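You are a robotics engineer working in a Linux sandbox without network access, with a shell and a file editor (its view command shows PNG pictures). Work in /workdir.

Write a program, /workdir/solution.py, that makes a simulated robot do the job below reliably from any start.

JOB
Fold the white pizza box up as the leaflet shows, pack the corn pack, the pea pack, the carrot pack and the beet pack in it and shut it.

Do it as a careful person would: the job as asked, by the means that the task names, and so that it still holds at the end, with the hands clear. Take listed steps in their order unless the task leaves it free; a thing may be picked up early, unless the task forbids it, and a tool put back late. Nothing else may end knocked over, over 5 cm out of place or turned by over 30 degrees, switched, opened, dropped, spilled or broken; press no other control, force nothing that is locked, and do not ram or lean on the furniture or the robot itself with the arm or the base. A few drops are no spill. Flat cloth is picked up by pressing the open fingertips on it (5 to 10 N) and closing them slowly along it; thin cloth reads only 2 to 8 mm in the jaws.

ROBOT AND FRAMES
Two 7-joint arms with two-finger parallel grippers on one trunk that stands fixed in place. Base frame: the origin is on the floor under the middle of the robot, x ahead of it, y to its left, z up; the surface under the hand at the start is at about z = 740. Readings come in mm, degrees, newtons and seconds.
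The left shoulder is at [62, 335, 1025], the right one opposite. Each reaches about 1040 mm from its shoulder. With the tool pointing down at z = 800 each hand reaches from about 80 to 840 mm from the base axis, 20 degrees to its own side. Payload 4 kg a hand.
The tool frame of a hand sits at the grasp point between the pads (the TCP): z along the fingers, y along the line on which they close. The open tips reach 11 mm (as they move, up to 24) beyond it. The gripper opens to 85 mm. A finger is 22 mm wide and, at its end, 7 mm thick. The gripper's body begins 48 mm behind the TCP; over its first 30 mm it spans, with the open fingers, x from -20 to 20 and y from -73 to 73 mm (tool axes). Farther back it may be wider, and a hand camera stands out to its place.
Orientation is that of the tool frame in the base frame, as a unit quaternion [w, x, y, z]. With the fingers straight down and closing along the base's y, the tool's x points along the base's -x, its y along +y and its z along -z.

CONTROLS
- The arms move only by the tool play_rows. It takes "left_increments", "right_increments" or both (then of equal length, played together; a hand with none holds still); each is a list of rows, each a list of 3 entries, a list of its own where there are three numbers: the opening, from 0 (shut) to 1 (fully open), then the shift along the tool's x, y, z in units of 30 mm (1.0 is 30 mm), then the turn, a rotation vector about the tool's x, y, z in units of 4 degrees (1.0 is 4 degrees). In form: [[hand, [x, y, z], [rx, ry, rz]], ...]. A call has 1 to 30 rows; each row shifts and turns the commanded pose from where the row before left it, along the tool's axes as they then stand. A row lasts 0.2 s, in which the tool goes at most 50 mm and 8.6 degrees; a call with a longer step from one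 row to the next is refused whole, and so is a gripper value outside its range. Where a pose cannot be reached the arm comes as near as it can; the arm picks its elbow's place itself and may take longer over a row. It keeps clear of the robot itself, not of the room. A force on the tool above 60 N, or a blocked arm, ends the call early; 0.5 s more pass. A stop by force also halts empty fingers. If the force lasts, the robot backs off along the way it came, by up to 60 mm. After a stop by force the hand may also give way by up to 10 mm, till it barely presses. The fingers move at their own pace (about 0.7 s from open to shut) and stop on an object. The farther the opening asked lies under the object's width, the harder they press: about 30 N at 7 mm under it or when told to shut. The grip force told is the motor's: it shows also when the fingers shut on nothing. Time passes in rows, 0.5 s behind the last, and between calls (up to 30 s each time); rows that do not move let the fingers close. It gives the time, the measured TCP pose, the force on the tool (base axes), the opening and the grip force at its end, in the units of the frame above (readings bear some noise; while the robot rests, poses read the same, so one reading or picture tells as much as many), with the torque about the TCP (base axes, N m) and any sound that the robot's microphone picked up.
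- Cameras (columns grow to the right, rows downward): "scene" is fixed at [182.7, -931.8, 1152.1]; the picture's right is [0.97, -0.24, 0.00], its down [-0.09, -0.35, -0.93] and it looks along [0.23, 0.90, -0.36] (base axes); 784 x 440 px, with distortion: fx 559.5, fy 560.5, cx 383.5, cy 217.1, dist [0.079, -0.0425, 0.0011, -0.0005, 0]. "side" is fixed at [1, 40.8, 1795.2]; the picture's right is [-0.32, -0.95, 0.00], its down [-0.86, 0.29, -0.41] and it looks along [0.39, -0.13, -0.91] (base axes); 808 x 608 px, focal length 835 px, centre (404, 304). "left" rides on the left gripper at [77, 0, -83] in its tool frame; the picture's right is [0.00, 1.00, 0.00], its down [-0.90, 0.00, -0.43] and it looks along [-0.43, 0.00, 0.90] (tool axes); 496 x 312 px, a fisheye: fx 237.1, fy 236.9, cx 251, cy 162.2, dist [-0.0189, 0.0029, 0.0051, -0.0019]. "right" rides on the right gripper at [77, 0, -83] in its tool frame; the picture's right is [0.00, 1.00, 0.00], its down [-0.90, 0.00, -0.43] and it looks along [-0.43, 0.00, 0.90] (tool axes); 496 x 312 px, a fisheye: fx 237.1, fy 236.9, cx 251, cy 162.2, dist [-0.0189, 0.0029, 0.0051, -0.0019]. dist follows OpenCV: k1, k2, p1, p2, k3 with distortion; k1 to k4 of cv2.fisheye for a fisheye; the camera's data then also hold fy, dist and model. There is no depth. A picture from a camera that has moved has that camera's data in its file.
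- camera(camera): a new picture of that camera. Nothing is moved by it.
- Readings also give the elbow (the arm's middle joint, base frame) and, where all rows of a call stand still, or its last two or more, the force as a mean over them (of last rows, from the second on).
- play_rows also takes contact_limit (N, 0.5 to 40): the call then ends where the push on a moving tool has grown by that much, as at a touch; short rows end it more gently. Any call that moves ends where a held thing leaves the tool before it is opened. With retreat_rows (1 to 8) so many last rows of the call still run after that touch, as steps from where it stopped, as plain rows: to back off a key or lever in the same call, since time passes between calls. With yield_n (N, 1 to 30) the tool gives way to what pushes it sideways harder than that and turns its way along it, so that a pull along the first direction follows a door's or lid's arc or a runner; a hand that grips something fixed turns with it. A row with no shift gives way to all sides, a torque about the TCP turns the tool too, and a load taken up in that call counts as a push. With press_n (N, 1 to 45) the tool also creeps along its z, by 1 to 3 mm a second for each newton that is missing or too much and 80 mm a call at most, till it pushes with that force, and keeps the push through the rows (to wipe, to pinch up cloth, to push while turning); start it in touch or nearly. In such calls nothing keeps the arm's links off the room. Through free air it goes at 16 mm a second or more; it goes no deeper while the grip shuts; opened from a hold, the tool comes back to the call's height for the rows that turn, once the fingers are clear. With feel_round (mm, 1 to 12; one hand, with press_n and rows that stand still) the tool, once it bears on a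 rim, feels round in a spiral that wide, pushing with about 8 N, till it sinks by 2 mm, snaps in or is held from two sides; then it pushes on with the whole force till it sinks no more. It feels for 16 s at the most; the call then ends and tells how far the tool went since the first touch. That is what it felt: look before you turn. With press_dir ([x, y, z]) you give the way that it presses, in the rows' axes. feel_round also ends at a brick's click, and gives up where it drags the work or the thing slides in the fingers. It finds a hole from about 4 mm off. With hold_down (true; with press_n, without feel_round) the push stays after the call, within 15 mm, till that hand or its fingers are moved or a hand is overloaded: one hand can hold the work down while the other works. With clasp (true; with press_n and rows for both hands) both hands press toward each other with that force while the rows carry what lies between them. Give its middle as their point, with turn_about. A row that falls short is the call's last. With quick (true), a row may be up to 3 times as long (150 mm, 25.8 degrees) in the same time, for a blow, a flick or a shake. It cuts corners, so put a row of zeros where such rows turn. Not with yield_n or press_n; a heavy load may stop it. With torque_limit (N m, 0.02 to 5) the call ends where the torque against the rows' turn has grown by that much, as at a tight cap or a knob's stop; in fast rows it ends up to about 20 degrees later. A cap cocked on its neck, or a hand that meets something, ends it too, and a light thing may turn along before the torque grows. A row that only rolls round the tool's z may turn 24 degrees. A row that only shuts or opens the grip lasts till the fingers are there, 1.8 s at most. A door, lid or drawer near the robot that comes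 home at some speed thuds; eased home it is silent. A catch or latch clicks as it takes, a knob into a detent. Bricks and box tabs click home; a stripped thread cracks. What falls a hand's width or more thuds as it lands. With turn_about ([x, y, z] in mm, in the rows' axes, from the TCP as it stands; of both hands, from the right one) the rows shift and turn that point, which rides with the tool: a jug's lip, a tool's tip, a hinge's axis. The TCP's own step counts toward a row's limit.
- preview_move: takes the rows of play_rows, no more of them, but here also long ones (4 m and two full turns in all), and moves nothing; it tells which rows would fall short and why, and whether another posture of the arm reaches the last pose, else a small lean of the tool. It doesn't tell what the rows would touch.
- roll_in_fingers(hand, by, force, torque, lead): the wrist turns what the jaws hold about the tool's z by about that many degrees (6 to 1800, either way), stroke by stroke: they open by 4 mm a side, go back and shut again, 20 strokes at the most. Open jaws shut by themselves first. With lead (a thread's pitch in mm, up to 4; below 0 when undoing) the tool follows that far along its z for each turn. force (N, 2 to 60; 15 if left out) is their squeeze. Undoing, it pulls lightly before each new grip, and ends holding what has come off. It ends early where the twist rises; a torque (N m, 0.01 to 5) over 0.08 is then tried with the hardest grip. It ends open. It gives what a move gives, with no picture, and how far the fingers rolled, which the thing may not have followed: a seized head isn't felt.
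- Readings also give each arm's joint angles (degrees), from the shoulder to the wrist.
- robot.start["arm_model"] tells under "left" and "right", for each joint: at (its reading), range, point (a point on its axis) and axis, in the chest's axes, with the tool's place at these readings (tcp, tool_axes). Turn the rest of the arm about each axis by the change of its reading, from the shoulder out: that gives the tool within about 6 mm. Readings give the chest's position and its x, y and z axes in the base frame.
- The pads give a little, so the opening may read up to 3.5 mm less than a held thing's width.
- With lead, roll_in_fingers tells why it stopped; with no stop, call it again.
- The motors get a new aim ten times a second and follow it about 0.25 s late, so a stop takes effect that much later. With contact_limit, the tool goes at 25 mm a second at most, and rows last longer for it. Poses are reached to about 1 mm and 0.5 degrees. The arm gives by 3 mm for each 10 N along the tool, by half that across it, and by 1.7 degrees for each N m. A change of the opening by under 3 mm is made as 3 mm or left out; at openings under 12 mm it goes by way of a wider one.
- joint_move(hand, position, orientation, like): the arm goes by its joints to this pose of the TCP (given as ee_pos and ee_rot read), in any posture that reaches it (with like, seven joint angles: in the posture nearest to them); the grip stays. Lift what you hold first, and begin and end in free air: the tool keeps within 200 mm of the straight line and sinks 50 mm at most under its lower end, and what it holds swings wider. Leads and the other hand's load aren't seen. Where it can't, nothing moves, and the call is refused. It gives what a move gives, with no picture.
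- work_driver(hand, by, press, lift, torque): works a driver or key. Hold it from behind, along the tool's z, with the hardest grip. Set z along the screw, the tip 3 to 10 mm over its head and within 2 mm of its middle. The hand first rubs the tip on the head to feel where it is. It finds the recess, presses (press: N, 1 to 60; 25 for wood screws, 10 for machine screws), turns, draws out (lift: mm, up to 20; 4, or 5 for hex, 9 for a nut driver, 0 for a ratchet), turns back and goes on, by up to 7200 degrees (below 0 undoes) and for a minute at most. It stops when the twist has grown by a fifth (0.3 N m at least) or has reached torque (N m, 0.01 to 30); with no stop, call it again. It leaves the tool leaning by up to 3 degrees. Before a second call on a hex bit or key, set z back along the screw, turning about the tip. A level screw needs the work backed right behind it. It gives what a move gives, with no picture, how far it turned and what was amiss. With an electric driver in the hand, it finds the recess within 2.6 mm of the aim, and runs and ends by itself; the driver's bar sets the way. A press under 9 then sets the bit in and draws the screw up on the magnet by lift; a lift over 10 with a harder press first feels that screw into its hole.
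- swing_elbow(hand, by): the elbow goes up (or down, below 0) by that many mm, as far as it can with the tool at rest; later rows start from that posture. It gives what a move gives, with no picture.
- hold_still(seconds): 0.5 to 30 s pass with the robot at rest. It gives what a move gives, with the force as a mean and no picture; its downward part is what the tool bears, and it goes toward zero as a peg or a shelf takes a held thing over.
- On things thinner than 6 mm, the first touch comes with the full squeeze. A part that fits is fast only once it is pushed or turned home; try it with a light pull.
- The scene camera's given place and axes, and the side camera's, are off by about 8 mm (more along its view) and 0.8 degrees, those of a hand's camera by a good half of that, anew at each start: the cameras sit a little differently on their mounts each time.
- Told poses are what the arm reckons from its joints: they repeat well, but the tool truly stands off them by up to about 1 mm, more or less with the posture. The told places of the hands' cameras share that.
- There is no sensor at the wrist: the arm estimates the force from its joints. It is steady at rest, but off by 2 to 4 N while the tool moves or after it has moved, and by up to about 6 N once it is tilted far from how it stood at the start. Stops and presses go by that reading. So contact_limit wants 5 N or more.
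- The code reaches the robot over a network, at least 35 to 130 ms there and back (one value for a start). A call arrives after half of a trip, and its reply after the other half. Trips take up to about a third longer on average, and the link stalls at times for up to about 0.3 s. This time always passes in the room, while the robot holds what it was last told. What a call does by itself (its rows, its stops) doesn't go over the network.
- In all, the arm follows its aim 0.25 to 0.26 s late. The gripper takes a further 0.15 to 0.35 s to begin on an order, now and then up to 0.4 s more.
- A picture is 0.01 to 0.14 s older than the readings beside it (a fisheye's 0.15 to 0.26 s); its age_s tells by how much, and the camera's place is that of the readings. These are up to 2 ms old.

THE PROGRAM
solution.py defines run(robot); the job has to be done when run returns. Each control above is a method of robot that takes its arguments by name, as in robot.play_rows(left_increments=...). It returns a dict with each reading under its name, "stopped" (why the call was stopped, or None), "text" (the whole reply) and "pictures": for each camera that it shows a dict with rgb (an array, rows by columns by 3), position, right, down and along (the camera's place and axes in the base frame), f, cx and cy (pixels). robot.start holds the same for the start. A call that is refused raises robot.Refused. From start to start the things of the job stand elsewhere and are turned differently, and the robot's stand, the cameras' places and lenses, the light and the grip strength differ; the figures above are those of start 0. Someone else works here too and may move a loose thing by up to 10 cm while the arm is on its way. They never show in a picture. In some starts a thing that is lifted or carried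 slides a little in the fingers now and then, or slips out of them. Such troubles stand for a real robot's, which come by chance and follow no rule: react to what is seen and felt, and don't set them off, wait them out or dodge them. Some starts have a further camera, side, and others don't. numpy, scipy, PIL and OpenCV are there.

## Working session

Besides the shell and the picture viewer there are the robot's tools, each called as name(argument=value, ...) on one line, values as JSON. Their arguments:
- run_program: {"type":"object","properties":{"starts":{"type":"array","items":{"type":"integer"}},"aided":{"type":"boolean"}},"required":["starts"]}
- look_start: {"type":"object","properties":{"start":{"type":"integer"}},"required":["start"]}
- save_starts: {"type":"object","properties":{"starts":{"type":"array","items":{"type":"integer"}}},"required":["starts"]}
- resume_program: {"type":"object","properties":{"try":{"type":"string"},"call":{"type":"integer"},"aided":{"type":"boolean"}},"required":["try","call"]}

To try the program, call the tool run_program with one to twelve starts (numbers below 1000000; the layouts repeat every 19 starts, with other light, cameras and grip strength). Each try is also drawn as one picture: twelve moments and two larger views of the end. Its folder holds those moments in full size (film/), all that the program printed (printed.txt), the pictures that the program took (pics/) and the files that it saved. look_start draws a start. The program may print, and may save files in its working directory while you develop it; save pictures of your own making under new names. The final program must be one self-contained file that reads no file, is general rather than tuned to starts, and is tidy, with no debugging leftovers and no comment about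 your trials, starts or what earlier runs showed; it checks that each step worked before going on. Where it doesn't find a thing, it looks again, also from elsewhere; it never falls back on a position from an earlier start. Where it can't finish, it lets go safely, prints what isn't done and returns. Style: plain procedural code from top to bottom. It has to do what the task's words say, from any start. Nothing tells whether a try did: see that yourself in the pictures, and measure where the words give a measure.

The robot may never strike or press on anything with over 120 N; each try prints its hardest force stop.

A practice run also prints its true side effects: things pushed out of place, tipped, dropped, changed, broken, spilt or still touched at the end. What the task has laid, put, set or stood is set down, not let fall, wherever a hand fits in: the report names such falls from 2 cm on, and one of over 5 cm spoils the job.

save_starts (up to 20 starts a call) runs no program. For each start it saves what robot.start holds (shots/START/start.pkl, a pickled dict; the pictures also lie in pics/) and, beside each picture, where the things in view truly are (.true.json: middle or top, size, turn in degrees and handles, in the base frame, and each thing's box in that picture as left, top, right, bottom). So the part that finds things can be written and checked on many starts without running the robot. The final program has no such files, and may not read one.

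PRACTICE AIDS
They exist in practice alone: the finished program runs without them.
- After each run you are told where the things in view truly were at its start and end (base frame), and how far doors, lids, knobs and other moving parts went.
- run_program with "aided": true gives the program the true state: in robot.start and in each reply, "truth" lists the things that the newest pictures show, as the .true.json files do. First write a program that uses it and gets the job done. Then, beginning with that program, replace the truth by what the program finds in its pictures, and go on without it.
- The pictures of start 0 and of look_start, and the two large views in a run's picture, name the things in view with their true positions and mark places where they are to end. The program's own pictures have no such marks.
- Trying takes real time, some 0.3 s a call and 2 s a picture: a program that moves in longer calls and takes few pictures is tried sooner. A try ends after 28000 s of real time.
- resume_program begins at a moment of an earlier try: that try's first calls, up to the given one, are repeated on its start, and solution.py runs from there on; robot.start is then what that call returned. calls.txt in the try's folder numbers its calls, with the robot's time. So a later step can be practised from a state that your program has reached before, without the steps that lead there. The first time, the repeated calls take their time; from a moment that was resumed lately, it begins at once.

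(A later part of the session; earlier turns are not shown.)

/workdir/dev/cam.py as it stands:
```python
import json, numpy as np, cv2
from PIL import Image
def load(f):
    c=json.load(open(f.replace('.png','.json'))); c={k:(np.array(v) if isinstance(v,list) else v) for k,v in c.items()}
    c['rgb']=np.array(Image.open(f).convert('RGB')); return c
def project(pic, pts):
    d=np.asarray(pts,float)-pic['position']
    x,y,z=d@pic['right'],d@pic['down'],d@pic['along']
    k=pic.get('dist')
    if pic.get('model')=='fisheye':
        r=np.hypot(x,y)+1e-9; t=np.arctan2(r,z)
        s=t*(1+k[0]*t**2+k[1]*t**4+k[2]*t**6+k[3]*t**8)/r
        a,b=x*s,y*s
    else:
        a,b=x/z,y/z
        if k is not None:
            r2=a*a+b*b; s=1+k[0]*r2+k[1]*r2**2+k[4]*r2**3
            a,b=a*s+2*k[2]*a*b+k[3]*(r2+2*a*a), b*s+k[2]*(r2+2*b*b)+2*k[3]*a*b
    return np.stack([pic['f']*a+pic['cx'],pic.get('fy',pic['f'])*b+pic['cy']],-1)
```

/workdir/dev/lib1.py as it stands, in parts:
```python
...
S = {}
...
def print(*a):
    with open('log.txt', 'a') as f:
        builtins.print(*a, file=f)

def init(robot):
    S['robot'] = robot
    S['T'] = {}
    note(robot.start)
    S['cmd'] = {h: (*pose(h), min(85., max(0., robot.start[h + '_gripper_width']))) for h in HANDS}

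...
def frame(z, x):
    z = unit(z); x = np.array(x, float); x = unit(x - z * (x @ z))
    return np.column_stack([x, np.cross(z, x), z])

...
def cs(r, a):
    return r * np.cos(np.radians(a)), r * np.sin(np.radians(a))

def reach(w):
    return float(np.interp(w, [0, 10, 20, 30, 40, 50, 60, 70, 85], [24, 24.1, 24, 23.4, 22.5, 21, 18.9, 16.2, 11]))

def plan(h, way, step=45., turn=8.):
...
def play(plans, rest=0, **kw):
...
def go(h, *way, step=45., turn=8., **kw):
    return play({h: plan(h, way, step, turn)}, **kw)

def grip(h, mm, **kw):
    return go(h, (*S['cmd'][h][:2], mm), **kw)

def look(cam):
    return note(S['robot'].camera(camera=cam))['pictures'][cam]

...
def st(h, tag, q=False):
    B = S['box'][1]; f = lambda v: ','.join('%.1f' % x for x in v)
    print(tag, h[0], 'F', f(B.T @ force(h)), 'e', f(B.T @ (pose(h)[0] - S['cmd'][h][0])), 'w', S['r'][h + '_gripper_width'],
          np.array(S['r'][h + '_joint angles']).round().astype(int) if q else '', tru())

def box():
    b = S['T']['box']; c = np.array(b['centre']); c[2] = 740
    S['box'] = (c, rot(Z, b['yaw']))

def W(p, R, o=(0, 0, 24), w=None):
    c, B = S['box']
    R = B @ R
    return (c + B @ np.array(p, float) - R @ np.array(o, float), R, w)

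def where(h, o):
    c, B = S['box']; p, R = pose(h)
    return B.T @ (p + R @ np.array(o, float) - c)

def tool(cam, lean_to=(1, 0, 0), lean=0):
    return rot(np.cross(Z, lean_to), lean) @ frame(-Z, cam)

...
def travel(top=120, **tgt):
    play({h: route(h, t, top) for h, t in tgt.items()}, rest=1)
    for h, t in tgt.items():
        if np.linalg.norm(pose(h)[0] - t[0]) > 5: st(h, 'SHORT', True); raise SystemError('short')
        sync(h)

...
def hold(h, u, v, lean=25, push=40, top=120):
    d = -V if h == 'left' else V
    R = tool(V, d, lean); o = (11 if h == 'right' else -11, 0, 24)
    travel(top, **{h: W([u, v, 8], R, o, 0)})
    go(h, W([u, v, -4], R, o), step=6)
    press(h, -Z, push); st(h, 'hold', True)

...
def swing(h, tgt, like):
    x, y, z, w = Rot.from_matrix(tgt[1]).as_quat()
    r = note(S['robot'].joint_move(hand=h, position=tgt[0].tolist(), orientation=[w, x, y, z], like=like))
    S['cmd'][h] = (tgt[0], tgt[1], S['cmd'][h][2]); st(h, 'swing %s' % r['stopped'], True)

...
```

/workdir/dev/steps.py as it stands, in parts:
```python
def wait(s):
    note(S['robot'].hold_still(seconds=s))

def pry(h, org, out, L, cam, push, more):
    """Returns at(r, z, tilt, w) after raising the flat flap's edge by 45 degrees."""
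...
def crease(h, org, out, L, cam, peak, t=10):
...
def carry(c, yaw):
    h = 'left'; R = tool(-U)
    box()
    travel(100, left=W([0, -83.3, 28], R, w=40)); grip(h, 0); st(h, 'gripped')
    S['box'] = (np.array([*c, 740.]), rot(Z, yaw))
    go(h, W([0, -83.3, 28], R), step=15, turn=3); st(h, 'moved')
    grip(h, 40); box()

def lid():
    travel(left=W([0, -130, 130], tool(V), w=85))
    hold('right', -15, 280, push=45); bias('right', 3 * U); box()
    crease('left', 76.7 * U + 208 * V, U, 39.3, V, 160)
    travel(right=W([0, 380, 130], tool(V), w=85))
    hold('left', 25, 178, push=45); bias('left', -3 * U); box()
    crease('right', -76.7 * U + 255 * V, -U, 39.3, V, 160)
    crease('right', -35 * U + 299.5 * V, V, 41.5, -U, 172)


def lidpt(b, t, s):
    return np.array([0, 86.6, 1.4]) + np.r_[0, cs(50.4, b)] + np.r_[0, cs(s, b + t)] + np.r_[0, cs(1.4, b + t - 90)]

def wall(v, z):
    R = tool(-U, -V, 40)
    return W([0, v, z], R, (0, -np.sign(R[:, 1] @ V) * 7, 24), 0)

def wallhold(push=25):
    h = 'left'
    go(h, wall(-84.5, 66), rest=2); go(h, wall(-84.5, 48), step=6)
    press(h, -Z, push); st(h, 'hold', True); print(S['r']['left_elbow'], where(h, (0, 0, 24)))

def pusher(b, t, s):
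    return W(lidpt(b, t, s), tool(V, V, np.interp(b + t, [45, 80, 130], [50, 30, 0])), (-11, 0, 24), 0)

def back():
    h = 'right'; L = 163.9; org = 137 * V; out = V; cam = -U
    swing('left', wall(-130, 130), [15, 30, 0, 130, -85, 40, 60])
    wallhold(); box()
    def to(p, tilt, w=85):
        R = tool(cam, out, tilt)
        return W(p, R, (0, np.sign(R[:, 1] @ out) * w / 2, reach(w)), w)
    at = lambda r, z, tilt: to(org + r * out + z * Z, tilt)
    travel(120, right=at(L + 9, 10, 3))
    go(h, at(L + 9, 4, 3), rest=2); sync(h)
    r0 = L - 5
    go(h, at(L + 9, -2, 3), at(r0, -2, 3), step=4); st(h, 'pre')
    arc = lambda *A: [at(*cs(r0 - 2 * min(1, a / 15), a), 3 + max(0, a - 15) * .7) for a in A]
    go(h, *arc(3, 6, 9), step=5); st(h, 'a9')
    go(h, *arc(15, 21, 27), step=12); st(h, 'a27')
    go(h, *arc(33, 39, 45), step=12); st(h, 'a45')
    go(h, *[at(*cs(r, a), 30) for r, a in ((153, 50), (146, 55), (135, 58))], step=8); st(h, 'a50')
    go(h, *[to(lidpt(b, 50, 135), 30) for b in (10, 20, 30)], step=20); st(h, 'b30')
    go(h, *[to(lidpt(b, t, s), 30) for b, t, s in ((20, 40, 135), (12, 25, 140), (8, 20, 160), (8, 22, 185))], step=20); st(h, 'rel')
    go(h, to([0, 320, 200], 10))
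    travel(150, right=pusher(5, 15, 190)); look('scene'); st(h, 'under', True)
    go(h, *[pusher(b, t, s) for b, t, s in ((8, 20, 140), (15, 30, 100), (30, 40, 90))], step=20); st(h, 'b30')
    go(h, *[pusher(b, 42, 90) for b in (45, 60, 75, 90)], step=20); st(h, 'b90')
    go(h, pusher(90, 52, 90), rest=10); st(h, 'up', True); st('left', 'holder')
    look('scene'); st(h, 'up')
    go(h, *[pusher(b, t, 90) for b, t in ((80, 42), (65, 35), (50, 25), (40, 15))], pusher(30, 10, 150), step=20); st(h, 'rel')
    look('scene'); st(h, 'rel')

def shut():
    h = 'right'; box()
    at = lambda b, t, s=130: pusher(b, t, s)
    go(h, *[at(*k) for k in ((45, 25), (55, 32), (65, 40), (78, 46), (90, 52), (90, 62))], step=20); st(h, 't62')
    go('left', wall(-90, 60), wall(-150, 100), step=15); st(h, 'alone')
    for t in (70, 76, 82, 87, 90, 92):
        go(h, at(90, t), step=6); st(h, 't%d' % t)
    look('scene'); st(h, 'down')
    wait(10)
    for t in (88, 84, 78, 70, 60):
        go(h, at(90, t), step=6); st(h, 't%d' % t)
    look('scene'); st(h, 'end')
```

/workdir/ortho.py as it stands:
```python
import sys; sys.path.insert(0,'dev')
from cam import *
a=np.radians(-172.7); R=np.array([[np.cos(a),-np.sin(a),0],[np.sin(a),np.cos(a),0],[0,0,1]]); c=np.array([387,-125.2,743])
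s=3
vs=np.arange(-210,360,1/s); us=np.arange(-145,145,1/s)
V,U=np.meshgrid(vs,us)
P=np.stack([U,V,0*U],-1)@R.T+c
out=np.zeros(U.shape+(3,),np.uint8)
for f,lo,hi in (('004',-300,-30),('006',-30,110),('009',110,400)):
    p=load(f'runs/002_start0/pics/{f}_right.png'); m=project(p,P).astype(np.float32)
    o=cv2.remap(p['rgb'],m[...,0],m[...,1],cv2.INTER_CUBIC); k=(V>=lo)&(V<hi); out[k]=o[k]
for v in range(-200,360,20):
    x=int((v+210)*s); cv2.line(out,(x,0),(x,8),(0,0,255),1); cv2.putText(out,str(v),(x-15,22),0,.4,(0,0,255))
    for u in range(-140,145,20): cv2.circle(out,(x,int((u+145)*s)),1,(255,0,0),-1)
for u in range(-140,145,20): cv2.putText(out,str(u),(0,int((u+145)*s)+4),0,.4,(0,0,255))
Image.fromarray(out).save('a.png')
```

View /workdir/a.png

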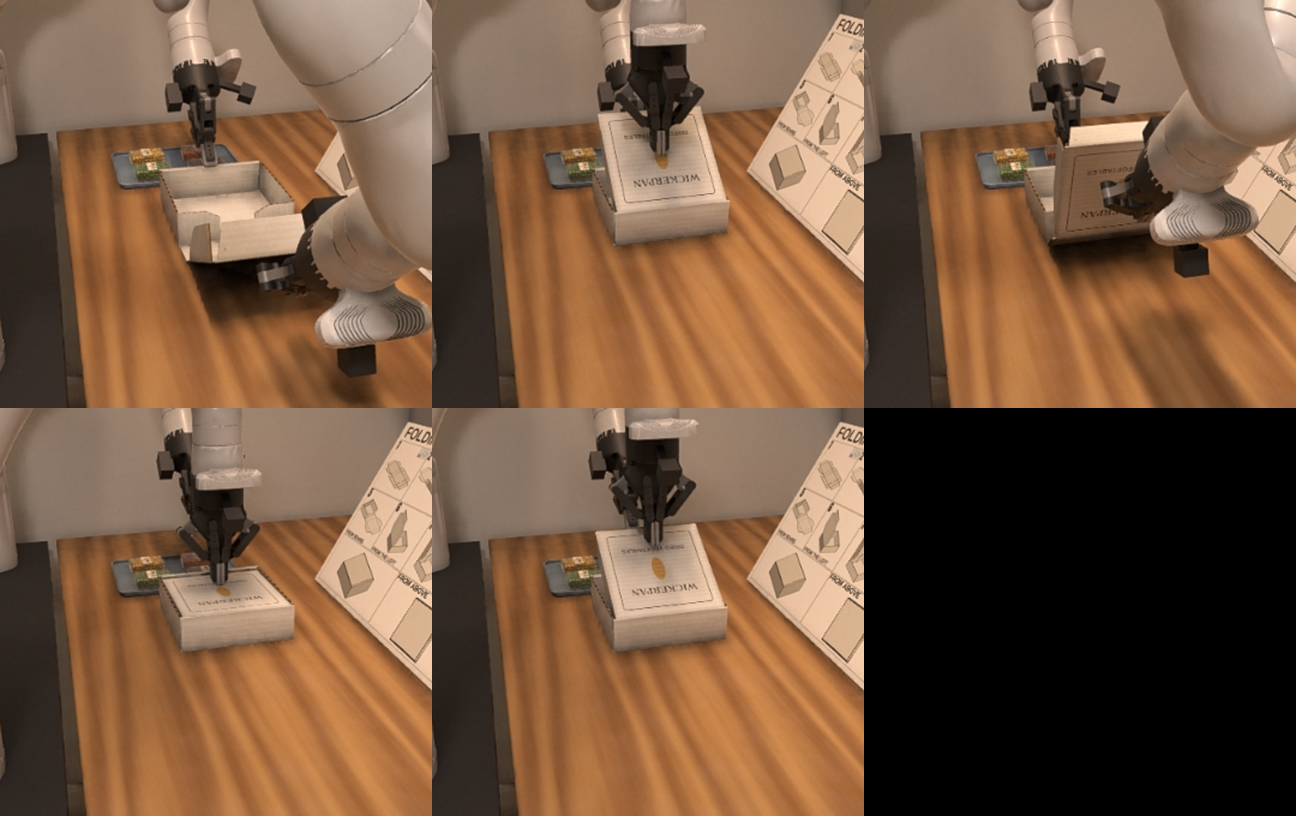

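```bash
cd /workdir/dev; tail -3 ../runs/030_start0/calls.txt; cat > e7.py <<'E'

def run(robot):
    init(robot); look('scene'); box(); h = 'right'
    R = tool(V); o = (-11, 0, 24)
    go(h, *[pusher(85, t, 125) for t in (72, 80, 88, 95)], step=10); st(h, 'down')
    for z in (50, 47, 44):
        go(h, W([0, -34, z], R, o), step=5); st(h, 'z%d' % z); print(where(h, o))
    go('left', wall(-110, 30), wall(-99, 30), step=10); st('left', 'stop')
    for v in (-40, -46, -52):
        go(h, W([0, v, 44], R, o), step=5); look('scene'); st(h, 'v%d' % v)
    go(h, W([0, -52, 38], R, o), step=5); st(h, 'z38'); print(where(h, o))
    wait(30); st(h, 'waited')
    go(h, W([0, -52, 60], R, o), step=5); st(h, 'z60')
    go(h, W([0, -40, 90], R, o), step=5); st(h, 'z90')
    go(h, W([0, -20, 190], R, o), step=15); st(h, 'z190')
    wait(10); look('scene'); st(h, 'free'); look('right'); st(h, 'free')
E
cat lib1.py steps.py e7.py > ../solution.py; cd ..; python3 ortho.py; python3 -c "
from PIL import Image
Image.open('a.png').crop((800,0,1710,870)).save('b.png')"
```

```text
182 410.4 s play_rows
183 411.8 s play_rows
184 411.9 s camera
```

resume_program(try="030_start0", call=183, aided=true)

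```text
start 0: the program ran to its end; ended at 469 s after 20 calls; force stops 0; side effects: none; picture: runs/031_start0/film.png
truly, at the start (base frame, mm): white pizza box middle [387.0, -125.0, 741.0], turned -173.0 degrees; corn pack middle [336.0, 221.0, 753.0], turned -88.0 degrees; white pizza box inside top [387.0, -127.0, 743.0], turned -173.0 degrees; pea pack middle [334.0, 143.0, 753.0], turned -93.0 degrees; carrot pack middle [432.0, 219.0, 753.0], turned -95.0 degrees; beet pack middle [430.0, 141.0, 753.0], turned -89.0 degrees; white pizza box left side middle [493.0, -112.0, 741.0], turned to -0.0 degrees (shut 90.0, open 0.0); white pizza box left front ear middle [478.0, 0.0, 741.0], turned to -0.0 degrees (shut 90.0, open 0.0); white pizza box front wall middle [373.0, -14.0, 741.0], turned to -0.0 degrees (shut 90.0, open 0.0); white pizza box wall top middle [369.0, 14.0, 741.0], turned to -0.0 degrees (shut 90.0, open 0.0); box folding leaflet middle [701.0, -128.0, 873.0], turned -91.0 degrees; white pizza box left back ear middle [507.0, -222.0, 741.0], turned to 0.0 degrees (shut 90.0, open 0.0); white pizza box back wall middle [401.0, -236.0, 741.0], turned to -0.0 degrees (shut 90.0, open 0.0); white pizza box inner wall middle [365.0, 42.0, 741.0], turned to 0.0 degrees (shut 90.0, open 0.0); white pizza box right side middle [281.0, -139.0, 741.0], turned to -0.0 degrees (shut 90.0, open 0.0); white pizza box right front ear middle [267.0, -27.0, 741.0], turned to -0.0 degrees (shut 90.0, open 0.0)
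truly, at the end (base frame, mm): white pizza box middle [412.0, -37.0, 741.0], turned -180.0 degrees; corn pack middle [336.0, 221.0, 753.0], turned -88.0 degrees; white pizza box inside top [412.0, -39.0, 743.0], turned -180.0 degrees; pea pack middle [334.0, 143.0, 753.0], turned -93.0 degrees; carrot pack middle [432.0, 219.0, 753.0], turned -95.0 degrees; beet pack middle [430.0, 141.0, 753.0], turned -89.0 degrees; white pizza box wall top middle [412.0, 46.0, 791.0], turned to 92.4 degrees (shut 90.0, open 0.0); white pizza box front wall middle [412.0, 50.0, 767.0], turned to 89.4 degrees (shut 90.0, open 0.0); white pizza box inner wall middle [412.0, 42.0, 767.0], turned to 86.8 degrees (shut 90.0, open 0.0); white pizza box lid flap middle [412.0, -86.0, 925.0], turned to 102.9 degrees (shut 90.0, open 0.0); pack tray middle [383.0, 181.0, 745.0], turned -91.0 degrees; white pizza box right side middle [331.0, -37.0, 767.0], turned to 89.7 degrees (shut 90.0, open 0.0); white pizza box left side middle [494.0, -37.0, 767.0], turned to 89.7 degrees (shut 90.0, open 0.0); white pizza box lid middle [412.0, -129.0, 858.0], turned to 56.9 degrees (shut 90.0, open 0.0); white pizza box right lid wing middle [337.0, -110.0, 855.0], turned to 94.3 degrees (shut 90.0, open 0.0); white pizza box left lid wing middle [488.0, -110.0, 855.0], turned to 95.6 degrees (shut 90.0, open 0.0)
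truly, parts that move: white pizza box left side turns from 90 (shut) to 0 (open) degrees: -0 at the start, -0 to 89.7 on the way, 89.7 at the end; white pizza box left front ear turns from 90 (shut) to 0 (open) degrees: -0 at the start, -0 to -0 on the way, -0 at the end; white pizza box front wall turns from 90 (shut) to 0 (open) degrees: -0 at the start, -0 to 90.6 on the way, 89.4 at the end; white pizza box wall top turns from 90 (shut) to 0 (open) degrees: -0 at the start, -0 to 93.7 on the way, 92.4 at the end; white pizza box left back ear turns from 90 (shut) to 0 (open) degrees: 0 at the start, 0 to 86.2 on the way, 86.2 at the end; white pizza box back wall turns from 90 (shut) to 0 (open) degrees: -0 at the start, -0 to 83 on the way, 83 at the end; white pizza box inner wall turns from 90 (shut) to 0 (open) degrees: 0 at the start, 0 to 92.9 on the way, 86.8 at the end; white pizza box right side turns from 90 (shut) to 0 (open) degrees: -0 at the start, -0 to 89.7 on the way, 89.7 at the end
```

```bash
cd /workdir; ./lg
```

```text
down r F -2.1,-0.6,0.5 e -0.6,-0.3,0.7 w 0.0  LS=90 RS=90 RF=90 FW=89 WT=92 IW=87 LID=91 LW=96 RW=94 FL=103 box=412,-37,741/180/0
z50 r F -2.7,-0.6,0.5 e -0.6,-0.5,0.9 w 0.0  LID=92
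[ -0.6 -34.6  50.9]
z47 r F -2.9,-1.2,1.1 e -0.6,-0.5,1.0 w 0.0  LID=94
[ -0.6 -34.6  48. ]
z44 r F -1.7,-0.1,6.2 e -0.6,-0.5,3.8 w 0.0  
[ -0.6 -34.5  47.8]
stop l F -0.7,-3.1,-2.0 e 0.3,0.3,-0.3 w 0.0  
v-40 r F -1.7,4.2,7.6 e -1.1,1.4,3.8 w 0.0  LID=92 box=413,-36,741/180/0
v-46 r F -2.6,3.8,6.7 e -1.4,1.8,3.3 w 0.0  FW=90
v-52 r F -2.3,4.2,6.2 e -0.9,1.9,3.1 w 0.0  
z38 r F -0.3,5.8,15.5 e -1.0,1.4,8.6 w 0.0  
[ -1.1 -50.4  46.5]
waited r F -0.5,5.6,15.6 e -1.3,1.0,8.5 w 0.0  FL=104 box=413,-36,741/-180/0
z60 r F -0.5,-0.4,0.8 e -0.1,-0.0,1.0 w 0.0  FW=89 LID=89 FL=103 box=412,-37,741/-180/0
z90 r F -0.9,0.1,-0.8 e -0.6,-0.3,0.9 w 0.0  LID=78
z190 r F -0.9,0.4,-1.5 e -0.3,-0.2,1.0 w 0.0  LID=57
free r F -1.0,0.4,-1.3 e -0.2,-0.2,0.6 w 0.0  
free r F -1.0,0.4,-1.3 e -0.2,-0.2,0.6 w 0.0  
```

View /workdir/b.png

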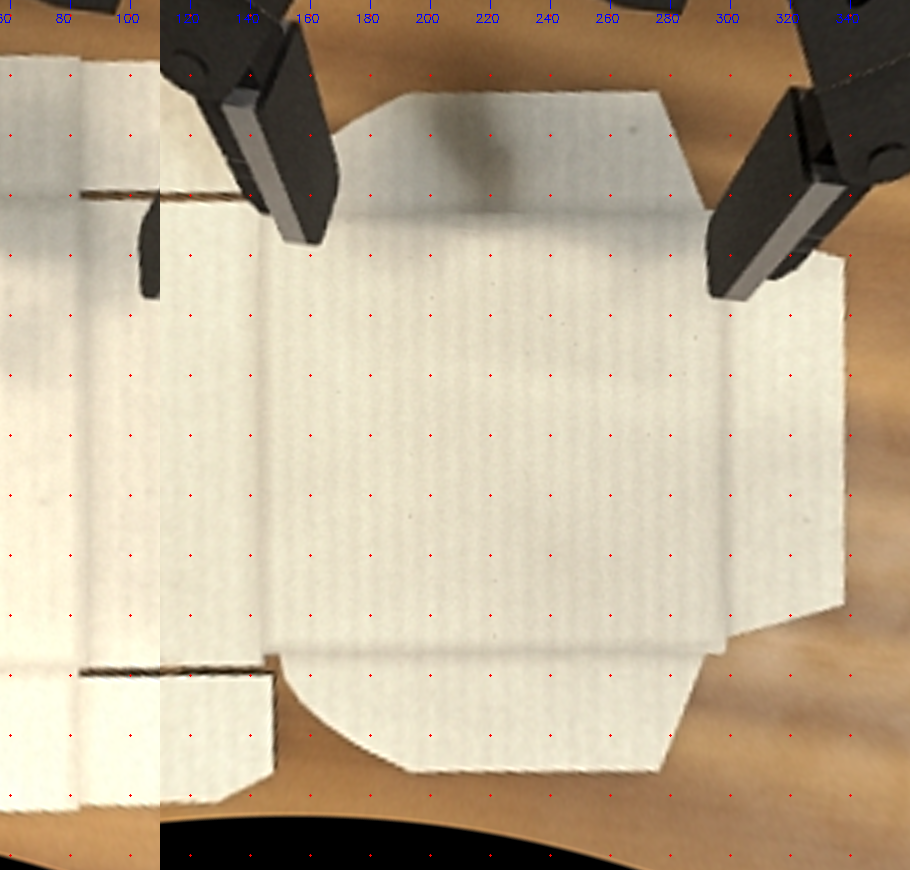

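```bash
cd /workdir
cd dev; python3 - <<'E'
s=open('steps.py').read()
s=s[:s.index('def back(')]
s=s.replace("""    crease('right', -35 * U + 299.5 * V, V, 41.5, -U, 172)
""","""    h = 'right'; at = pry(h, -35 * U + 299.5 * V, V, 41.5, -U, 12, 3); box()
    go(h, *[at(*cs(33, a), 15) for a in (58, 70, 85, 100)], step=8, rest=2); wait(5); st(h, 'flap')
    go(h, *[at(*cs(33, a), 30) for a in (80, 60, 40)], at(45, 70, 20), step=12); st(h, 'rel')
    travel(left=W([0, -83, 130], tool(V), w=0))
""")
s+='''def back():
    h = 'right'
    swing('left', wall(-130, 130), [15, 30, 0, 130, -85, 40, 60])
    wallhold(); box()
    def at(t, r=20, w=0, f=65):
        return W(np.r_[0, 137, 1.4] + np.r_[0, cs(162.5, t)] + np.r_[0, cs(r, t + f)], tool(-U, V, 90 - t - f), w=w)
    travel(80, right=at(0, 60, 32)); go(h, at(0, 20, 32), step=15); grip(h, 0); st(h, 'pinch')
    go(h, *[at(t, f=65 - t * .4) for t in range(8, 57, 8)], step=20, rest=5); st(h, 'lifted', True)
    go(h, *[at(t, f=52) for t in (48, 40, 32, 26)], step=20); grip(h, 32); st(h, 'let go')
    go(h, at(26, 70, 32, 52))
    travel(150, right=pusher(0, 12, 200)); look('scene'); st(h, 'under', True)
    go(h, *[pusher(b, t, s) for b, t, s in ((0, 20, 140), (0, 35, 100), (10, 42, 70), (30, 40, 50))], step=20); st(h, 'b30')
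    go(h, *[pusher(b, 36, s) for b, s in ((45, 35), (60, 25), (75, 22), (90, 22))], step=12); st(h, 'b90')
    go(h, pusher(95, 36, 22), rest=10); look('scene'); st(h, 'up', True); st('left', 'holder')
    go(h, *[pusher(b, t, s) for b, t, s in ((75, 30, 25), (55, 25, 35), (40, 15, 60))], pusher(30, 10, 150), step=20); st(h, 'rel')
    look('scene'); st(h, 'rel')
    travel(right=W([0, 300, 150], tool(-U), w=85))
    go('left', wall(-90, 70), wall(-130, 130))

def pack():
    h = 'left'
    swing(h, W([0, -130, 130], tool(-U)), [45, 30, 0, 100, 0, 45, -50])
    for name, u, v in (('corn', 33, 29), ('pea', -33, 29), ('carrot', 33, -30), ('beet', -33, -30)):
        look('scene'); box(); t = S['T'][name + ' pack']
        a = np.radians((t['yaw'] + 180) % 180 - 90); R = frame(-Z, [np.cos(a), np.sin(a), 0])
        at = lambda z, w: (np.r_[t['centre'][:2], 744 + z + reach(47)], R, w)
        travel(100, left=at(30, 62)); go(h, at(7, 62), step=12); grip(h, 43); st(h, 'grip %s' % S['r']['left_grasp_force'], True)
        o = (0, 0, reach(47))
        travel(90, left=W([u, v, 70], tool(-U), o))
        go(h, W([u, v, 14], tool(-U), o), step=15); go(h, W([u, v, 8.5], tool(-U), o), step=4); st(h, 'down')
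        grip(h, 53); go(h, W([u, v, 70], tool(-U), o), step=15); st(h, 'up')
    go(h, W([30, 0, 130], tool(-U), w=85)); look('left')
    go(h, W([0, -130, 130], tool(-U), w=0))
    swing('left', wall(-130, 130), [15, 30, 0, 130, -85, 40, 60])

def lead(v, z, lean):
    R = tool(-U, -V, lean)
    return W([0, v, z], R, (0, np.sign(R[:, 1] @ V) * 7, 24), 0)

def fork(v, z, lean, side):
    R = tool(-U, V, lean)
    return W([0, v, z], R, (0, side * np.sign(R[:, 1] @ V) * 42.5, 11), 85)

def shut():
    h = 'right'; look('scene'); box()
    ys = np.sign(tool(-U)[:, 1] @ V)
    def both(tag):
        st('left', tag); st(h, tag); print('  lead', where('left', (0, ys * 7, 24)), 'front', where(h, (0, -ys * 42.5, 11)), 'rear', where(h, (0, ys * 42.5, 11)))
    go('left', lead(-110, 44, 48)); go('left', lead(-89, 44, 48), step=10)
    travel(130, right=fork(190, 66, 38, -1))
    go(h, fork(120, 66, 38, -1), fork(80, 66, 36, -1), step=12); both('bw')
    go(h, fork(57, 76, 34, -1), fork(34, 81, 32, -1), fork(88, 38, 31, 1), step=10); both('t68'); look('scene')
    go('left', lead(-120, 44, 48), lead(-125, 105, 25), lead(-98, 103, 25), step=20)
    go('left', lead(-88, 93, 25), lead(-78, 88, 25), lead(-66, 88, 25), step=5); both('pushed'); look('scene')
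    play({'left': plan('left', [lead(-66, 88 - 2.8 * i, 25) for i in range(1, 11)]), h: plan(h, [fork(88, 38, 31 - 1.1 * i, 1) for i in range(1, 11)])}); both('in'); look('scene')
    go('left', lead(-100, 64, 25), lead(-100, 100, 20), lead(-55, 100, 20), step=15); both('off')
    go('left', lead(-55, 52, 20), step=6); both('home'); wait(5); look('scene')
    go(h, fork(110, 45, 20, 1), fork(140, 130, 10, 1), step=15); both('free')
    go('left', lead(-55, 70, 20), lead(-130, 130, 30), step=15); both('free')
    for _ in range(3): wait(20); st(h, 'end')
    look('scene'); st(h, 'end')
'''
open('steps.py','w').write(s)
E
cat > e6.py <<'E'

def run(robot):
    init(robot); look('scene'); box()
    carry((400, -45), 180)
    lid(); print('---', S['r']['clock'])
    back(); print('---', S['r']['clock']); pack(); print('---', S['r']['clock']); shut()
E
cat lib1.py steps.py e6.py > ../solution.py
```

```text
(no output)
```

resume_program(try="026_start0", call=95, aided=true)

```text
start 0: the program ran to its end; ended at 533 s after 134 calls; force stops 0; side effects: sampler tray was pushed out of place; picture: runs/032_start0/film.png
truly, at the start (base frame, mm): white pizza box middle [387.0, -125.0, 741.0], turned -173.0 degrees; corn pack middle [336.0, 221.0, 753.0], turned -88.0 degrees; white pizza box inside top [387.0, -127.0, 743.0], turned -173.0 degrees; pea pack middle [334.0, 143.0, 753.0], turned -93.0 degrees; carrot pack middle [432.0, 219.0, 753.0], turned -95.0 degrees; beet pack middle [430.0, 141.0, 753.0], turned -89.0 degrees; white pizza box left side middle [493.0, -112.0, 741.0], turned to -0.0 degrees (shut 90.0, open 0.0); white pizza box left front ear middle [478.0, 0.0, 741.0], turned to -0.0 degrees (shut 90.0, open 0.0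); white pizza box front wall middle [373.0, -14.0, 741.0], turned to -0.0 degrees (shut 90.0, open 0.0); white pizza box wall top middle [369.0, 14.0, 741.0], turned to -0.0 degrees (shut 90.0, open 0.0); box folding leaflet middle [701.0, -128.0, 873.0], turned -91.0 degrees; white pizza box left back ear middle [507.0, -222.0, 741.0], turned to 0.0 degrees (shut 90.0, open 0.0); white pizza box back wall middle [401.0, -236.0, 741.0], turned to -0.0 degrees (shut 90.0, open 0.0); white pizza box inner wall middle [365.0, 42.0, 741.0], turned to 0.0 degrees (shut 90.0, open 0.0); white pizza box right side middle [281.0, -139.0, 741.0], turned to -0.0 degrees (shut 90.0, open 0.0); white pizza box right front ear middle [267.0, -27.0, 741.0], turned to -0.0 degrees (shut 90.0, open 0.0)
truly, at the end (base frame, mm): white pizza box middle [410.0, 87.0, 742.0], turned 180.0 degrees; corn pack middle [377.0, 59.0, 752.0], turned -91.0 degrees; white pizza box inside top [410.0, 86.0, 743.0], turned 180.0 degrees; pea pack middle [444.0, 50.0, 752.0], turned -89.0 degrees; carrot pack middle [376.0, 117.0, 752.0], turned -90.0 degrees; beet pack middle [443.0, 117.0, 752.0], turned -90.0 degrees; white pizza box wall top middle [410.0, 171.0, 791.0], turned to 91.4 degrees (shut 90.0, open 0.0); white pizza box left back ear middle [464.0, 2.0, 767.0], turned to 85.7 degrees (shut 90.0, open 0.0); white pizza box front wall middle [410.0, 174.0, 767.0], turned to 89.4 degrees (shut 90.0, open 0.0); white pizza box right back ear middle [356.0, 3.0, 767.0], turned to 87.3 degrees (shut 90.0, open 0.0); white pizza box inner wall middle [410.0, 167.0, 767.0], turned to 87.8 degrees (shut 90.0, open 0.0); white pizza box left front ear middle [463.0, 171.0, 767.0], turned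 to 89.6 degrees (shut 90.0, open 0.0); white pizza box back wall middle [410.0, -24.0, 741.0], turned to -0.0 degrees (shut 90.0, open 0.0); pack tray middle [381.0, 264.0, 745.0], turned -90.0 degrees; white pizza box left side middle [492.0, 87.0, 767.0], turned to 89.6 degrees (shut 90.0, open 0.0); white pizza box right side middle [328.0, 88.0, 767.0], turned to 89.6 degrees (shut 90.0, open 0.0)
truly, parts that move: white pizza box left side turns from 90 (shut) to 0 (open) degrees: -0 at the start, -0 to 89.6 on the way, 89.6 at the end; white pizza box left front ear turns from 90 (shut) to 0 (open) degrees: -0 at the start, -0 to 90.1 on the way, 89.6 at the end; white pizza box front wall turns from 90 (shut) to 0 (open) degrees: -0 at the start, -0 to 90.5 on the way, 89.4 at the end; white pizza box wall top turns from 90 (shut) to 0 (open) degrees: -0 at the start, -0 to 91.7 on the way, 91.4 at the end; white pizza box left back ear turns from 90 (shut) to 0 (open) degrees: 0 at the start, 0 to 86.3 on the way, 85.7 at the end; white pizza box back wall turns from 90 (shut) to 0 (open) degrees: -0 at the start, -0.2 to 0.9 on the way, -0 at the end; white pizza box inner wall turns from 90 (shut) to 0 (open) degrees: 0 at the start, 0 to 93 on the way, 87.8 at the end; white pizza box right side turns from 90 (shut) to 0 (open) degrees: -0 at the start, -0 to 89.6 on the way, 89.6 at the end
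```

```bash
cd /workdir; ./lg | tail -n +22; ./sc 5
```

```text
lifted r F 0.5,14.6,9.2 e -0.6,8.3,4.6 w 85.6  FL=47
flap r F -2.8,5.4,2.1 e 0.1,1.1,-0.4 w 85.1  FL=100
rel r F -1.1,-0.2,-1.8 e 0.3,0.9,-0.5 w 85.1  FL=57
--- 334.3
swing None l F -0.4,-1.6,-2.6 e 0.0,0.1,-0.4 w 0.0 [ 18  27  16 122 -66  53  49] box=406,-48,742/179/0
hold l F 2.7,-6.7,23.8 e -0.2,0.8,12.1 w 0.0 [ 20  40  10 124 -84  46  65] FW=90 WT=89 IW=92 box=406,-48,741/179/0
[316.2, 240.1, 1346.1] [ -0.2 -78.   54.2]
pinch r F -1.8,-0.2,1.0 e -0.5,0.2,0.6 w 3.2  WT=90 IW=91 FL=65
lifted r F -2.8,4.4,2.8 e 0.4,1.8,1.3 w 3.2 [-17  23 -45 113  28  59 -44] IW=90 LID=53 FL=44
let go r F -0.9,-1.2,1.4 e 0.3,0.2,-0.1 w 32.0  LID=21 FL=53
under r F -2.7,-1.0,1.3 e 0.0,0.0,0.0 w 0.0 [-64  60 -33 103 -12  56 -44] WT=91
b30 r F -0.9,0.6,1.1 e 0.1,0.8,-0.4 w 0.0  LS=90 RS=90 FW=89 WT=92 IW=88 LID=38 box=410,43,741/179/0
b90 r F -0.7,2.3,2.3 e -1.1,0.9,1.5 w 0.0  RB=87 BW=1 LID=64 FL=70 box=411,87,741/179/0
up r F -0.9,2.4,4.9 e -0.9,1.6,0.9 w 0.0 [  31   29    1  113   -1   38 -120] BW=0 LID=68 FL=77
holder l F -1.4,-2.8,-2.3 e 0.1,0.2,0.0 w 0.0  
rel r F -2.7,-0.3,0.3 e 0.2,-0.3,-0.2 w 0.0  LID=29 FL=57 box=411,87,742/179/0
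rel r F -2.7,-0.3,0.3 e 0.2,-0.3,-0.2 w 0.0  
--- 378.4
swing None l F 1.6,-0.4,-1.4 e -0.1,0.4,0.6 w 0.0 [ 31  26  -6 103   3  51 -37] 
grip 17.6 l F 0.1,-0.9,-0.1 e 0.2,0.2,-0.2 w 46.7 [  5  30  -2 138   3  12 -11] 
down l F 1.0,-1.1,1.5 e 0.2,-0.7,1.3 w 46.7  box=411,87,741/179/0
up l F 0.7,-0.9,-1.9 e 0.7,-0.0,-0.2 w 53.1  
grip 17.0 l F 0.0,-1.7,-0.1 e 0.2,0.2,0.0 w 46.7 [ 20  31  -2 135   4  14 -22] box=410,85,742/180/0
down l F 1.7,-1.4,3.3 e -0.3,-0.5,1.8 w 46.7  box=410,85,741/180/0
up l F 1.3,-0.1,-1.7 e 0.2,-0.9,0.1 w 53.1  
grip 17.3 l F 0.6,-1.1,0.6 e 0.3,0.9,-0.2 w 47.1 [  3  35  -2 121   3  24  -2] 
down l F 3.3,-4.6,15.4 e -0.6,-1.2,6.4 w 47.1  
up l F 2.1,-1.5,-2.7 e -0.5,-0.4,0.8 w 53.1  
grip 17.7 l F 0.2,-1.3,-1.5 e -0.0,0.3,-0.1 w 46.7 [ 16  36   0 118   0  26 -18] 
down l F 1.3,-1.9,5.1 e -0.5,-0.6,1.5 w 46.7  
up l F 0.9,-0.3,-0.1 e -0.2,-1.1,-0.1 w 53.1  box=411,86,741/180/0
swing None l F -0.6,-2.4,-2.2 e -0.3,0.2,0.4 w 0.0 [ -1  28  19 121 -54  63  58] 
--- 439.5
bw l F -1.7,-3.2,-1.6 e 0.1,0.1,0.4 w 0.0  WT=91 LID=7 box=410,87,741/180/0
bw r F -1.0,0.8,-0.2 e -0.5,0.5,0.4 w 85.1  
  lead [  0.1 -88.9  44.4] front [-0.5 80.5 66.5] rear [ -0.4 149.1  16.3]
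t68 l F -1.8,-3.5,-1.5 e 0.2,0.1,0.3 w 0.0  box=410,87,742/180/0
t68 r F -1.7,-1.3,0.1 e 0.3,1.2,0.4 w 85.1  
  lead [  0.2 -88.9  44.3] front [ 0.3 16.4 82.3] rear [ 0.4 89.  38.3]
pushed l F -1.1,-2.5,-1.8 e 0.1,0.2,0.2 w 0.0  
pushed r F -1.6,-0.9,0.7 e 0.4,1.1,0.4 w 85.1  
  lead [  0.2 -65.9  88.2] front [ 0.4 16.3 82.3] rear [ 0.5 88.9 38.3]
in l F -0.6,-1.6,-0.6 e -0.4,-0.7,0.3 w 0.0  
in r F -0.9,0.1,-0.4 e -0.2,1.4,0.9 w 85.1  
  lead [ -0.3 -66.8  60.3] front [-0.4  9.5 68.1] rear [-0.1 89.3 38.8]
off l F -0.8,-1.9,-1.3 e -0.4,0.3,0.4 w 0.0  
off r F -1.0,0.1,-0.5 e -0.0,1.4,0.6 w 85.1  
  lead [ -0.3 -54.7 100.5] front [-0.2  9.5 67.8] rear [ 0.2 89.3 38.5]
home l F -1.0,-1.6,0.6 e -0.1,-0.5,0.6 w 0.0  
home r F -0.9,0.2,-0.5 e 0.1,1.4,0.6 w 85.1  
  lead [ -0.  -55.5  52.7] front [-0.1  9.5 67.8] rear [ 0.2 89.3 38.5]
free l F -0.8,-1.6,0.4 e -0.1,-0.5,0.9 w 0.0  
free r F -0.4,-1.5,-0.1 e 0.6,1.1,1.0 w 85.1  
  lead [ -0.  -55.5  53. ] front [  0.5  57.4 146.1] rear [  0.7 141.  130.7]
free l F -0.4,-1.8,-2.4 e -0.2,-1.0,1.6 w 0.0  
free r F -0.9,-1.5,-0.1 e 0.6,1.0,0.8 w 85.1  
  lead [  -0.3 -131.1  131.6] front [  0.5  57.3 145.8] rear [  0.7 140.9 130.6]
end r F -1.0,-1.4,-0.3 e 0.6,1.0,0.7 w 85.1  
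end r F -1.0,-1.4,-0.1 e 0.6,0.9,0.7 w 85.1  
end r F -1.0,-1.5,-0.1 e 0.6,1.0,0.7 w 85.1  
end r F -1.0,-1.5,-0.1 e 0.6,1.0,0.7 w 85.1  
```

View /workdir/a.png

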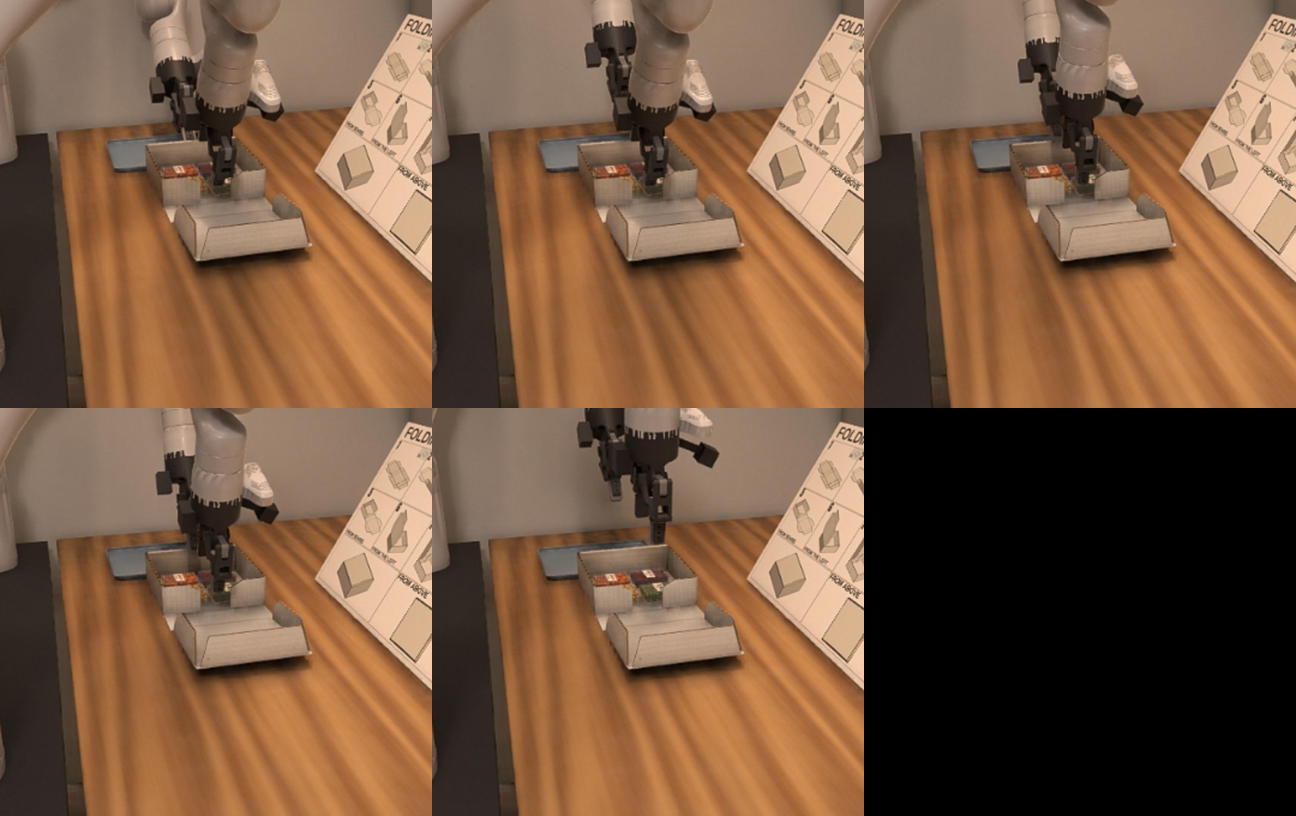

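```bash
cd /workdir/dev; grep -n "334.3 s" ../runs/032_start0/calls.txt; python3 - <<'E'
s=open('steps.py').read()
a=s.index('def back('); b=s.index('def pack(')
s=s[:a]+'''def back():
    h = 'right'
    swing('left', wall(-130, 130), [15, 30, 0, 130, -85, 40, 60])
    wallhold(); box()
    def at(b, t, f, r=20, w=0):
        return W(lidpt(b, t, 162.5) + np.r_[0, cs(1.4, b + t + 90)] + np.r_[0, cs(r, b + t + f)], tool(-U, V, 90 - b - t - f), w=w)
    travel(80, right=at(0, 0, 65, 60, 32)); go(h, at(0, 0, 65, 20, 32), step=15); grip(h, 0); st(h, 'pinch')
    go(h, at(0, 8, 62), at(0, 16, 60), at(0, 24, 58), at(5, 30, 56), at(12, 33, 54), step=20); st(h, 'lift1')
    go(h, *[at(b, 35, 52) for b in (20, 27, 34, 42)], step=20, rest=10); look('scene'); st(h, 'lifted', True)
    go(h, *[at(b, t, 56) for b, t in ((36, 30), (30, 25), (25, 20), (20, 16))], step=20); grip(h, 32); st(h, 'let go')
    go(h, at(20, 16, 56, 70, 32))
    go(h, W([0, 340, 190], tool(-U), w=0))
    travel(150, right=pusher(10, 8, 200)); look('scene'); st(h, 'under', True)
    go(h, *[pusher(b, t, s) for b, t, s in ((10, 8, 140), (18, 15, 140), (25, 25, 140), (35, 32, 140), (45, 38, 142))], step=20); st(h, 'b45')
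    go(h, *[pusher(b, t, s) for b, t, s in ((55, 42, 145), (65, 44, 148), (74, 45, 150))], step=20, rest=10); look('scene'); st(h, 'b74')
    go(h, *[pusher(b, t, 148) for b, t in ((60, 38), (48, 28), (36, 18), (28, 12))], step=30); look('scene'); st(h, 'rel')
    go(h, *[pusher(b, t, s) for b, t, s in ((20, 15, 70), (35, 22, 40), (50, 28, 32))], step=15); st(h, 'b50')
    go(h, *[pusher(b, 36, s) for b, s in ((60, 28), (75, 25), (90, 25))], step=12); st(h, 'b90')
    go(h, pusher(93, 36, 25), rest=10); look('scene'); st(h, 'up', True); st('left', 'holder')
    go(h, *[pusher(b, t, s) for b, t, s in ((75, 30, 25), (55, 25, 35), (40, 15, 60))], pusher(30, 10, 150), step=20); st(h, 'rel')
    travel(right=W([0, 300, 150], tool(-U), w=85))
    look('scene'); st(h, 'rel')
    go('left', wall(-90, 70), wall(-130, 130))

'''+s[b:]
s=s.replace("np.interp(b + t, [45, 80, 130], [50, 30, 0])","np.interp(b + t, [60, 130], [50, 10])")
s=s.replace("(('corn', 33, 29), ('pea', -33, 29), ('carrot', 33, -30), ('beet', -33, -30))","(('corn', 33, 32), ('pea', -33, 32), ('carrot', 33, -30), ('beet', -33, -30))")
s=s.replace("go(h, at(7, 62), step=12)","go(h, at(9, 62), step=12)")
s=s.replace("""travel(90, left=W([u, v, 70], tool(-U), o))
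        go(h, W([u, v, 14], tool(-U), o), step=15); go(h, W([u, v, 8.5], tool(-U), o), step=4)""","""x = v - 5 * (v < 0)
        travel(90, left=W([u, x, 70], tool(-U), o))
        go(h, W([u, x, 17], tool(-U), o), step=15); go(h, W([u, v, 15], tool(-U), o), W([u, v, 11], tool(-U), o), step=4)""")
open('steps.py','w').write(s)
E
cat > e6.py <<'E'

def run(robot):
    init(robot); look('scene'); box()
    back(); print('---', S['r']['clock']); pack(); print('---', S['r']['clock']); shut()
E
cat lib1.py steps.py e6.py > ../solution.py
```

```text
144:144 334.3 s play_rows
```

resume_program(try="032_start0", call=144, aided=true)

```text
start 0: the program ran to its end; ended at 545 s after 94 calls; force stops 0; side effects: none; picture: runs/033_start0/film.png
truly, at the start (base frame, mm): white pizza box middle [387.0, -125.0, 741.0], turned -173.0 degrees; corn pack middle [336.0, 221.0, 753.0], turned -88.0 degrees; white pizza box inside top [387.0, -127.0, 743.0], turned -173.0 degrees; pea pack middle [334.0, 143.0, 753.0], turned -93.0 degrees; carrot pack middle [432.0, 219.0, 753.0], turned -95.0 degrees; beet pack middle [430.0, 141.0, 753.0], turned -89.0 degrees; white pizza box left side middle [493.0, -112.0, 741.0], turned to -0.0 degrees (shut 90.0, open 0.0); white pizza box left front ear middle [478.0, 0.0, 741.0], turned to -0.0 degrees (shut 90.0, open 0.0); white pizza box front wall middle [373.0, -14.0, 741.0], turned to -0.0 degrees (shut 90.0, open 0.0); white pizza box wall top middle [369.0, 14.0, 741.0], turned to -0.0 degrees (shut 90.0, open 0.0); box folding leaflet middle [701.0, -128.0, 873.0], turned -91.0 degrees; white pizza box left back ear middle [507.0, -222.0, 741.0], turned to 0.0 degrees (shut 90.0, open 0.0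); white pizza box back wall middle [401.0, -236.0, 741.0], turned to -0.0 degrees (shut 90.0, open 0.0); white pizza box inner wall middle [365.0, 42.0, 741.0], turned to 0.0 degrees (shut 90.0, open 0.0); white pizza box right side middle [281.0, -139.0, 741.0], turned to -0.0 degrees (shut 90.0, open 0.0); white pizza box right front ear middle [267.0, -27.0, 741.0], turned to -0.0 degrees (shut 90.0, open 0.0)
truly, at the end (base frame, mm): white pizza box middle [406.0, -42.0, 741.0], turned 179.0 degrees; corn pack middle [371.0, -75.0, 752.0], turned -91.0 degrees; white pizza box inside top [406.0, -44.0, 743.0], turned 179.0 degrees; pea pack middle [438.0, -77.0, 752.0], turned -90.0 degrees; carrot pack middle [373.0, -12.0, 752.0], turned -91.0 degrees; beet pack middle [439.0, -13.0, 752.0], turned -91.0 degrees; white pizza box wall top middle [407.0, 41.0, 792.0], turned to 89.0 degrees (shut 90.0, open 0.0); white pizza box back wall middle [404.0, -130.0, 767.0], turned to 87.6 degrees (shut 90.0, open 0.0); white pizza box left back ear middle [458.0, -127.0, 767.0], turned to 89.5 degrees (shut 90.0, open 0.0); white pizza box front wall middle [407.0, 44.0, 767.0], turned to 89.4 degrees (shut 90.0, open 0.0); white pizza box right back ear middle [351.0, -125.0, 767.0], turned to 89.5 degrees (shut 90.0, open 0.0); white pizza box inner wall middle [407.0, 37.0, 767.0], turned to 90.2 degrees (shut 90.0, open 0.0); white pizza box lid middle [405.0, -49.0, 789.0], turned to 94.0 degrees (shut 90.0, open 0.0); white pizza box lid flap middle [407.0, 33.0, 766.0], turned to 85.7 degrees (shut 90.0, open 0.0); white pizza box left front ear middle [459.0, 40.0, 767.0], turned to 89.6 degrees (shut 90.0, open 0.0); pack tray middle [383.0, 181.0, 745.0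], turned -91.0 degrees
truly, parts that move: white pizza box left side turns from 90 (shut) to 0 (open) degrees: -0 at the start, -0 to 89.5 on the way, 89.5 at the end; white pizza box left front ear turns from 90 (shut) to 0 (open) degrees: -0 at the start, -0 to 90.1 on the way, 89.6 at the end; white pizza box front wall turns from 90 (shut) to 0 (open) degrees: -0 at the start, -0 to 90.5 on the way, 89.4 at the end; white pizza box wall top turns from 90 (shut) to 0 (open) degrees: -0 at the start, -0 to 89.5 on the way, 89 at the end; white pizza box left back ear turns from 90 (shut) to 0 (open) degrees: 0 at the start, 0 to 90.1 on the way, 89.5 at the end; white pizza box back wall turns from 90 (shut) to 0 (open) degrees: -0 at the start, -0.2 to 90.5 on the way, 87.6 at the end; white pizza box inner wall turns from 90 (shut) to 0 (open) degrees: 0 at the start, 0 to 93 on the way, 90.2 at the end; white pizza box right side turns from 90 (shut) to 0 (open) degrees: -0 at the start, -0 to 89.5 on the way, 89.5 at the end
```

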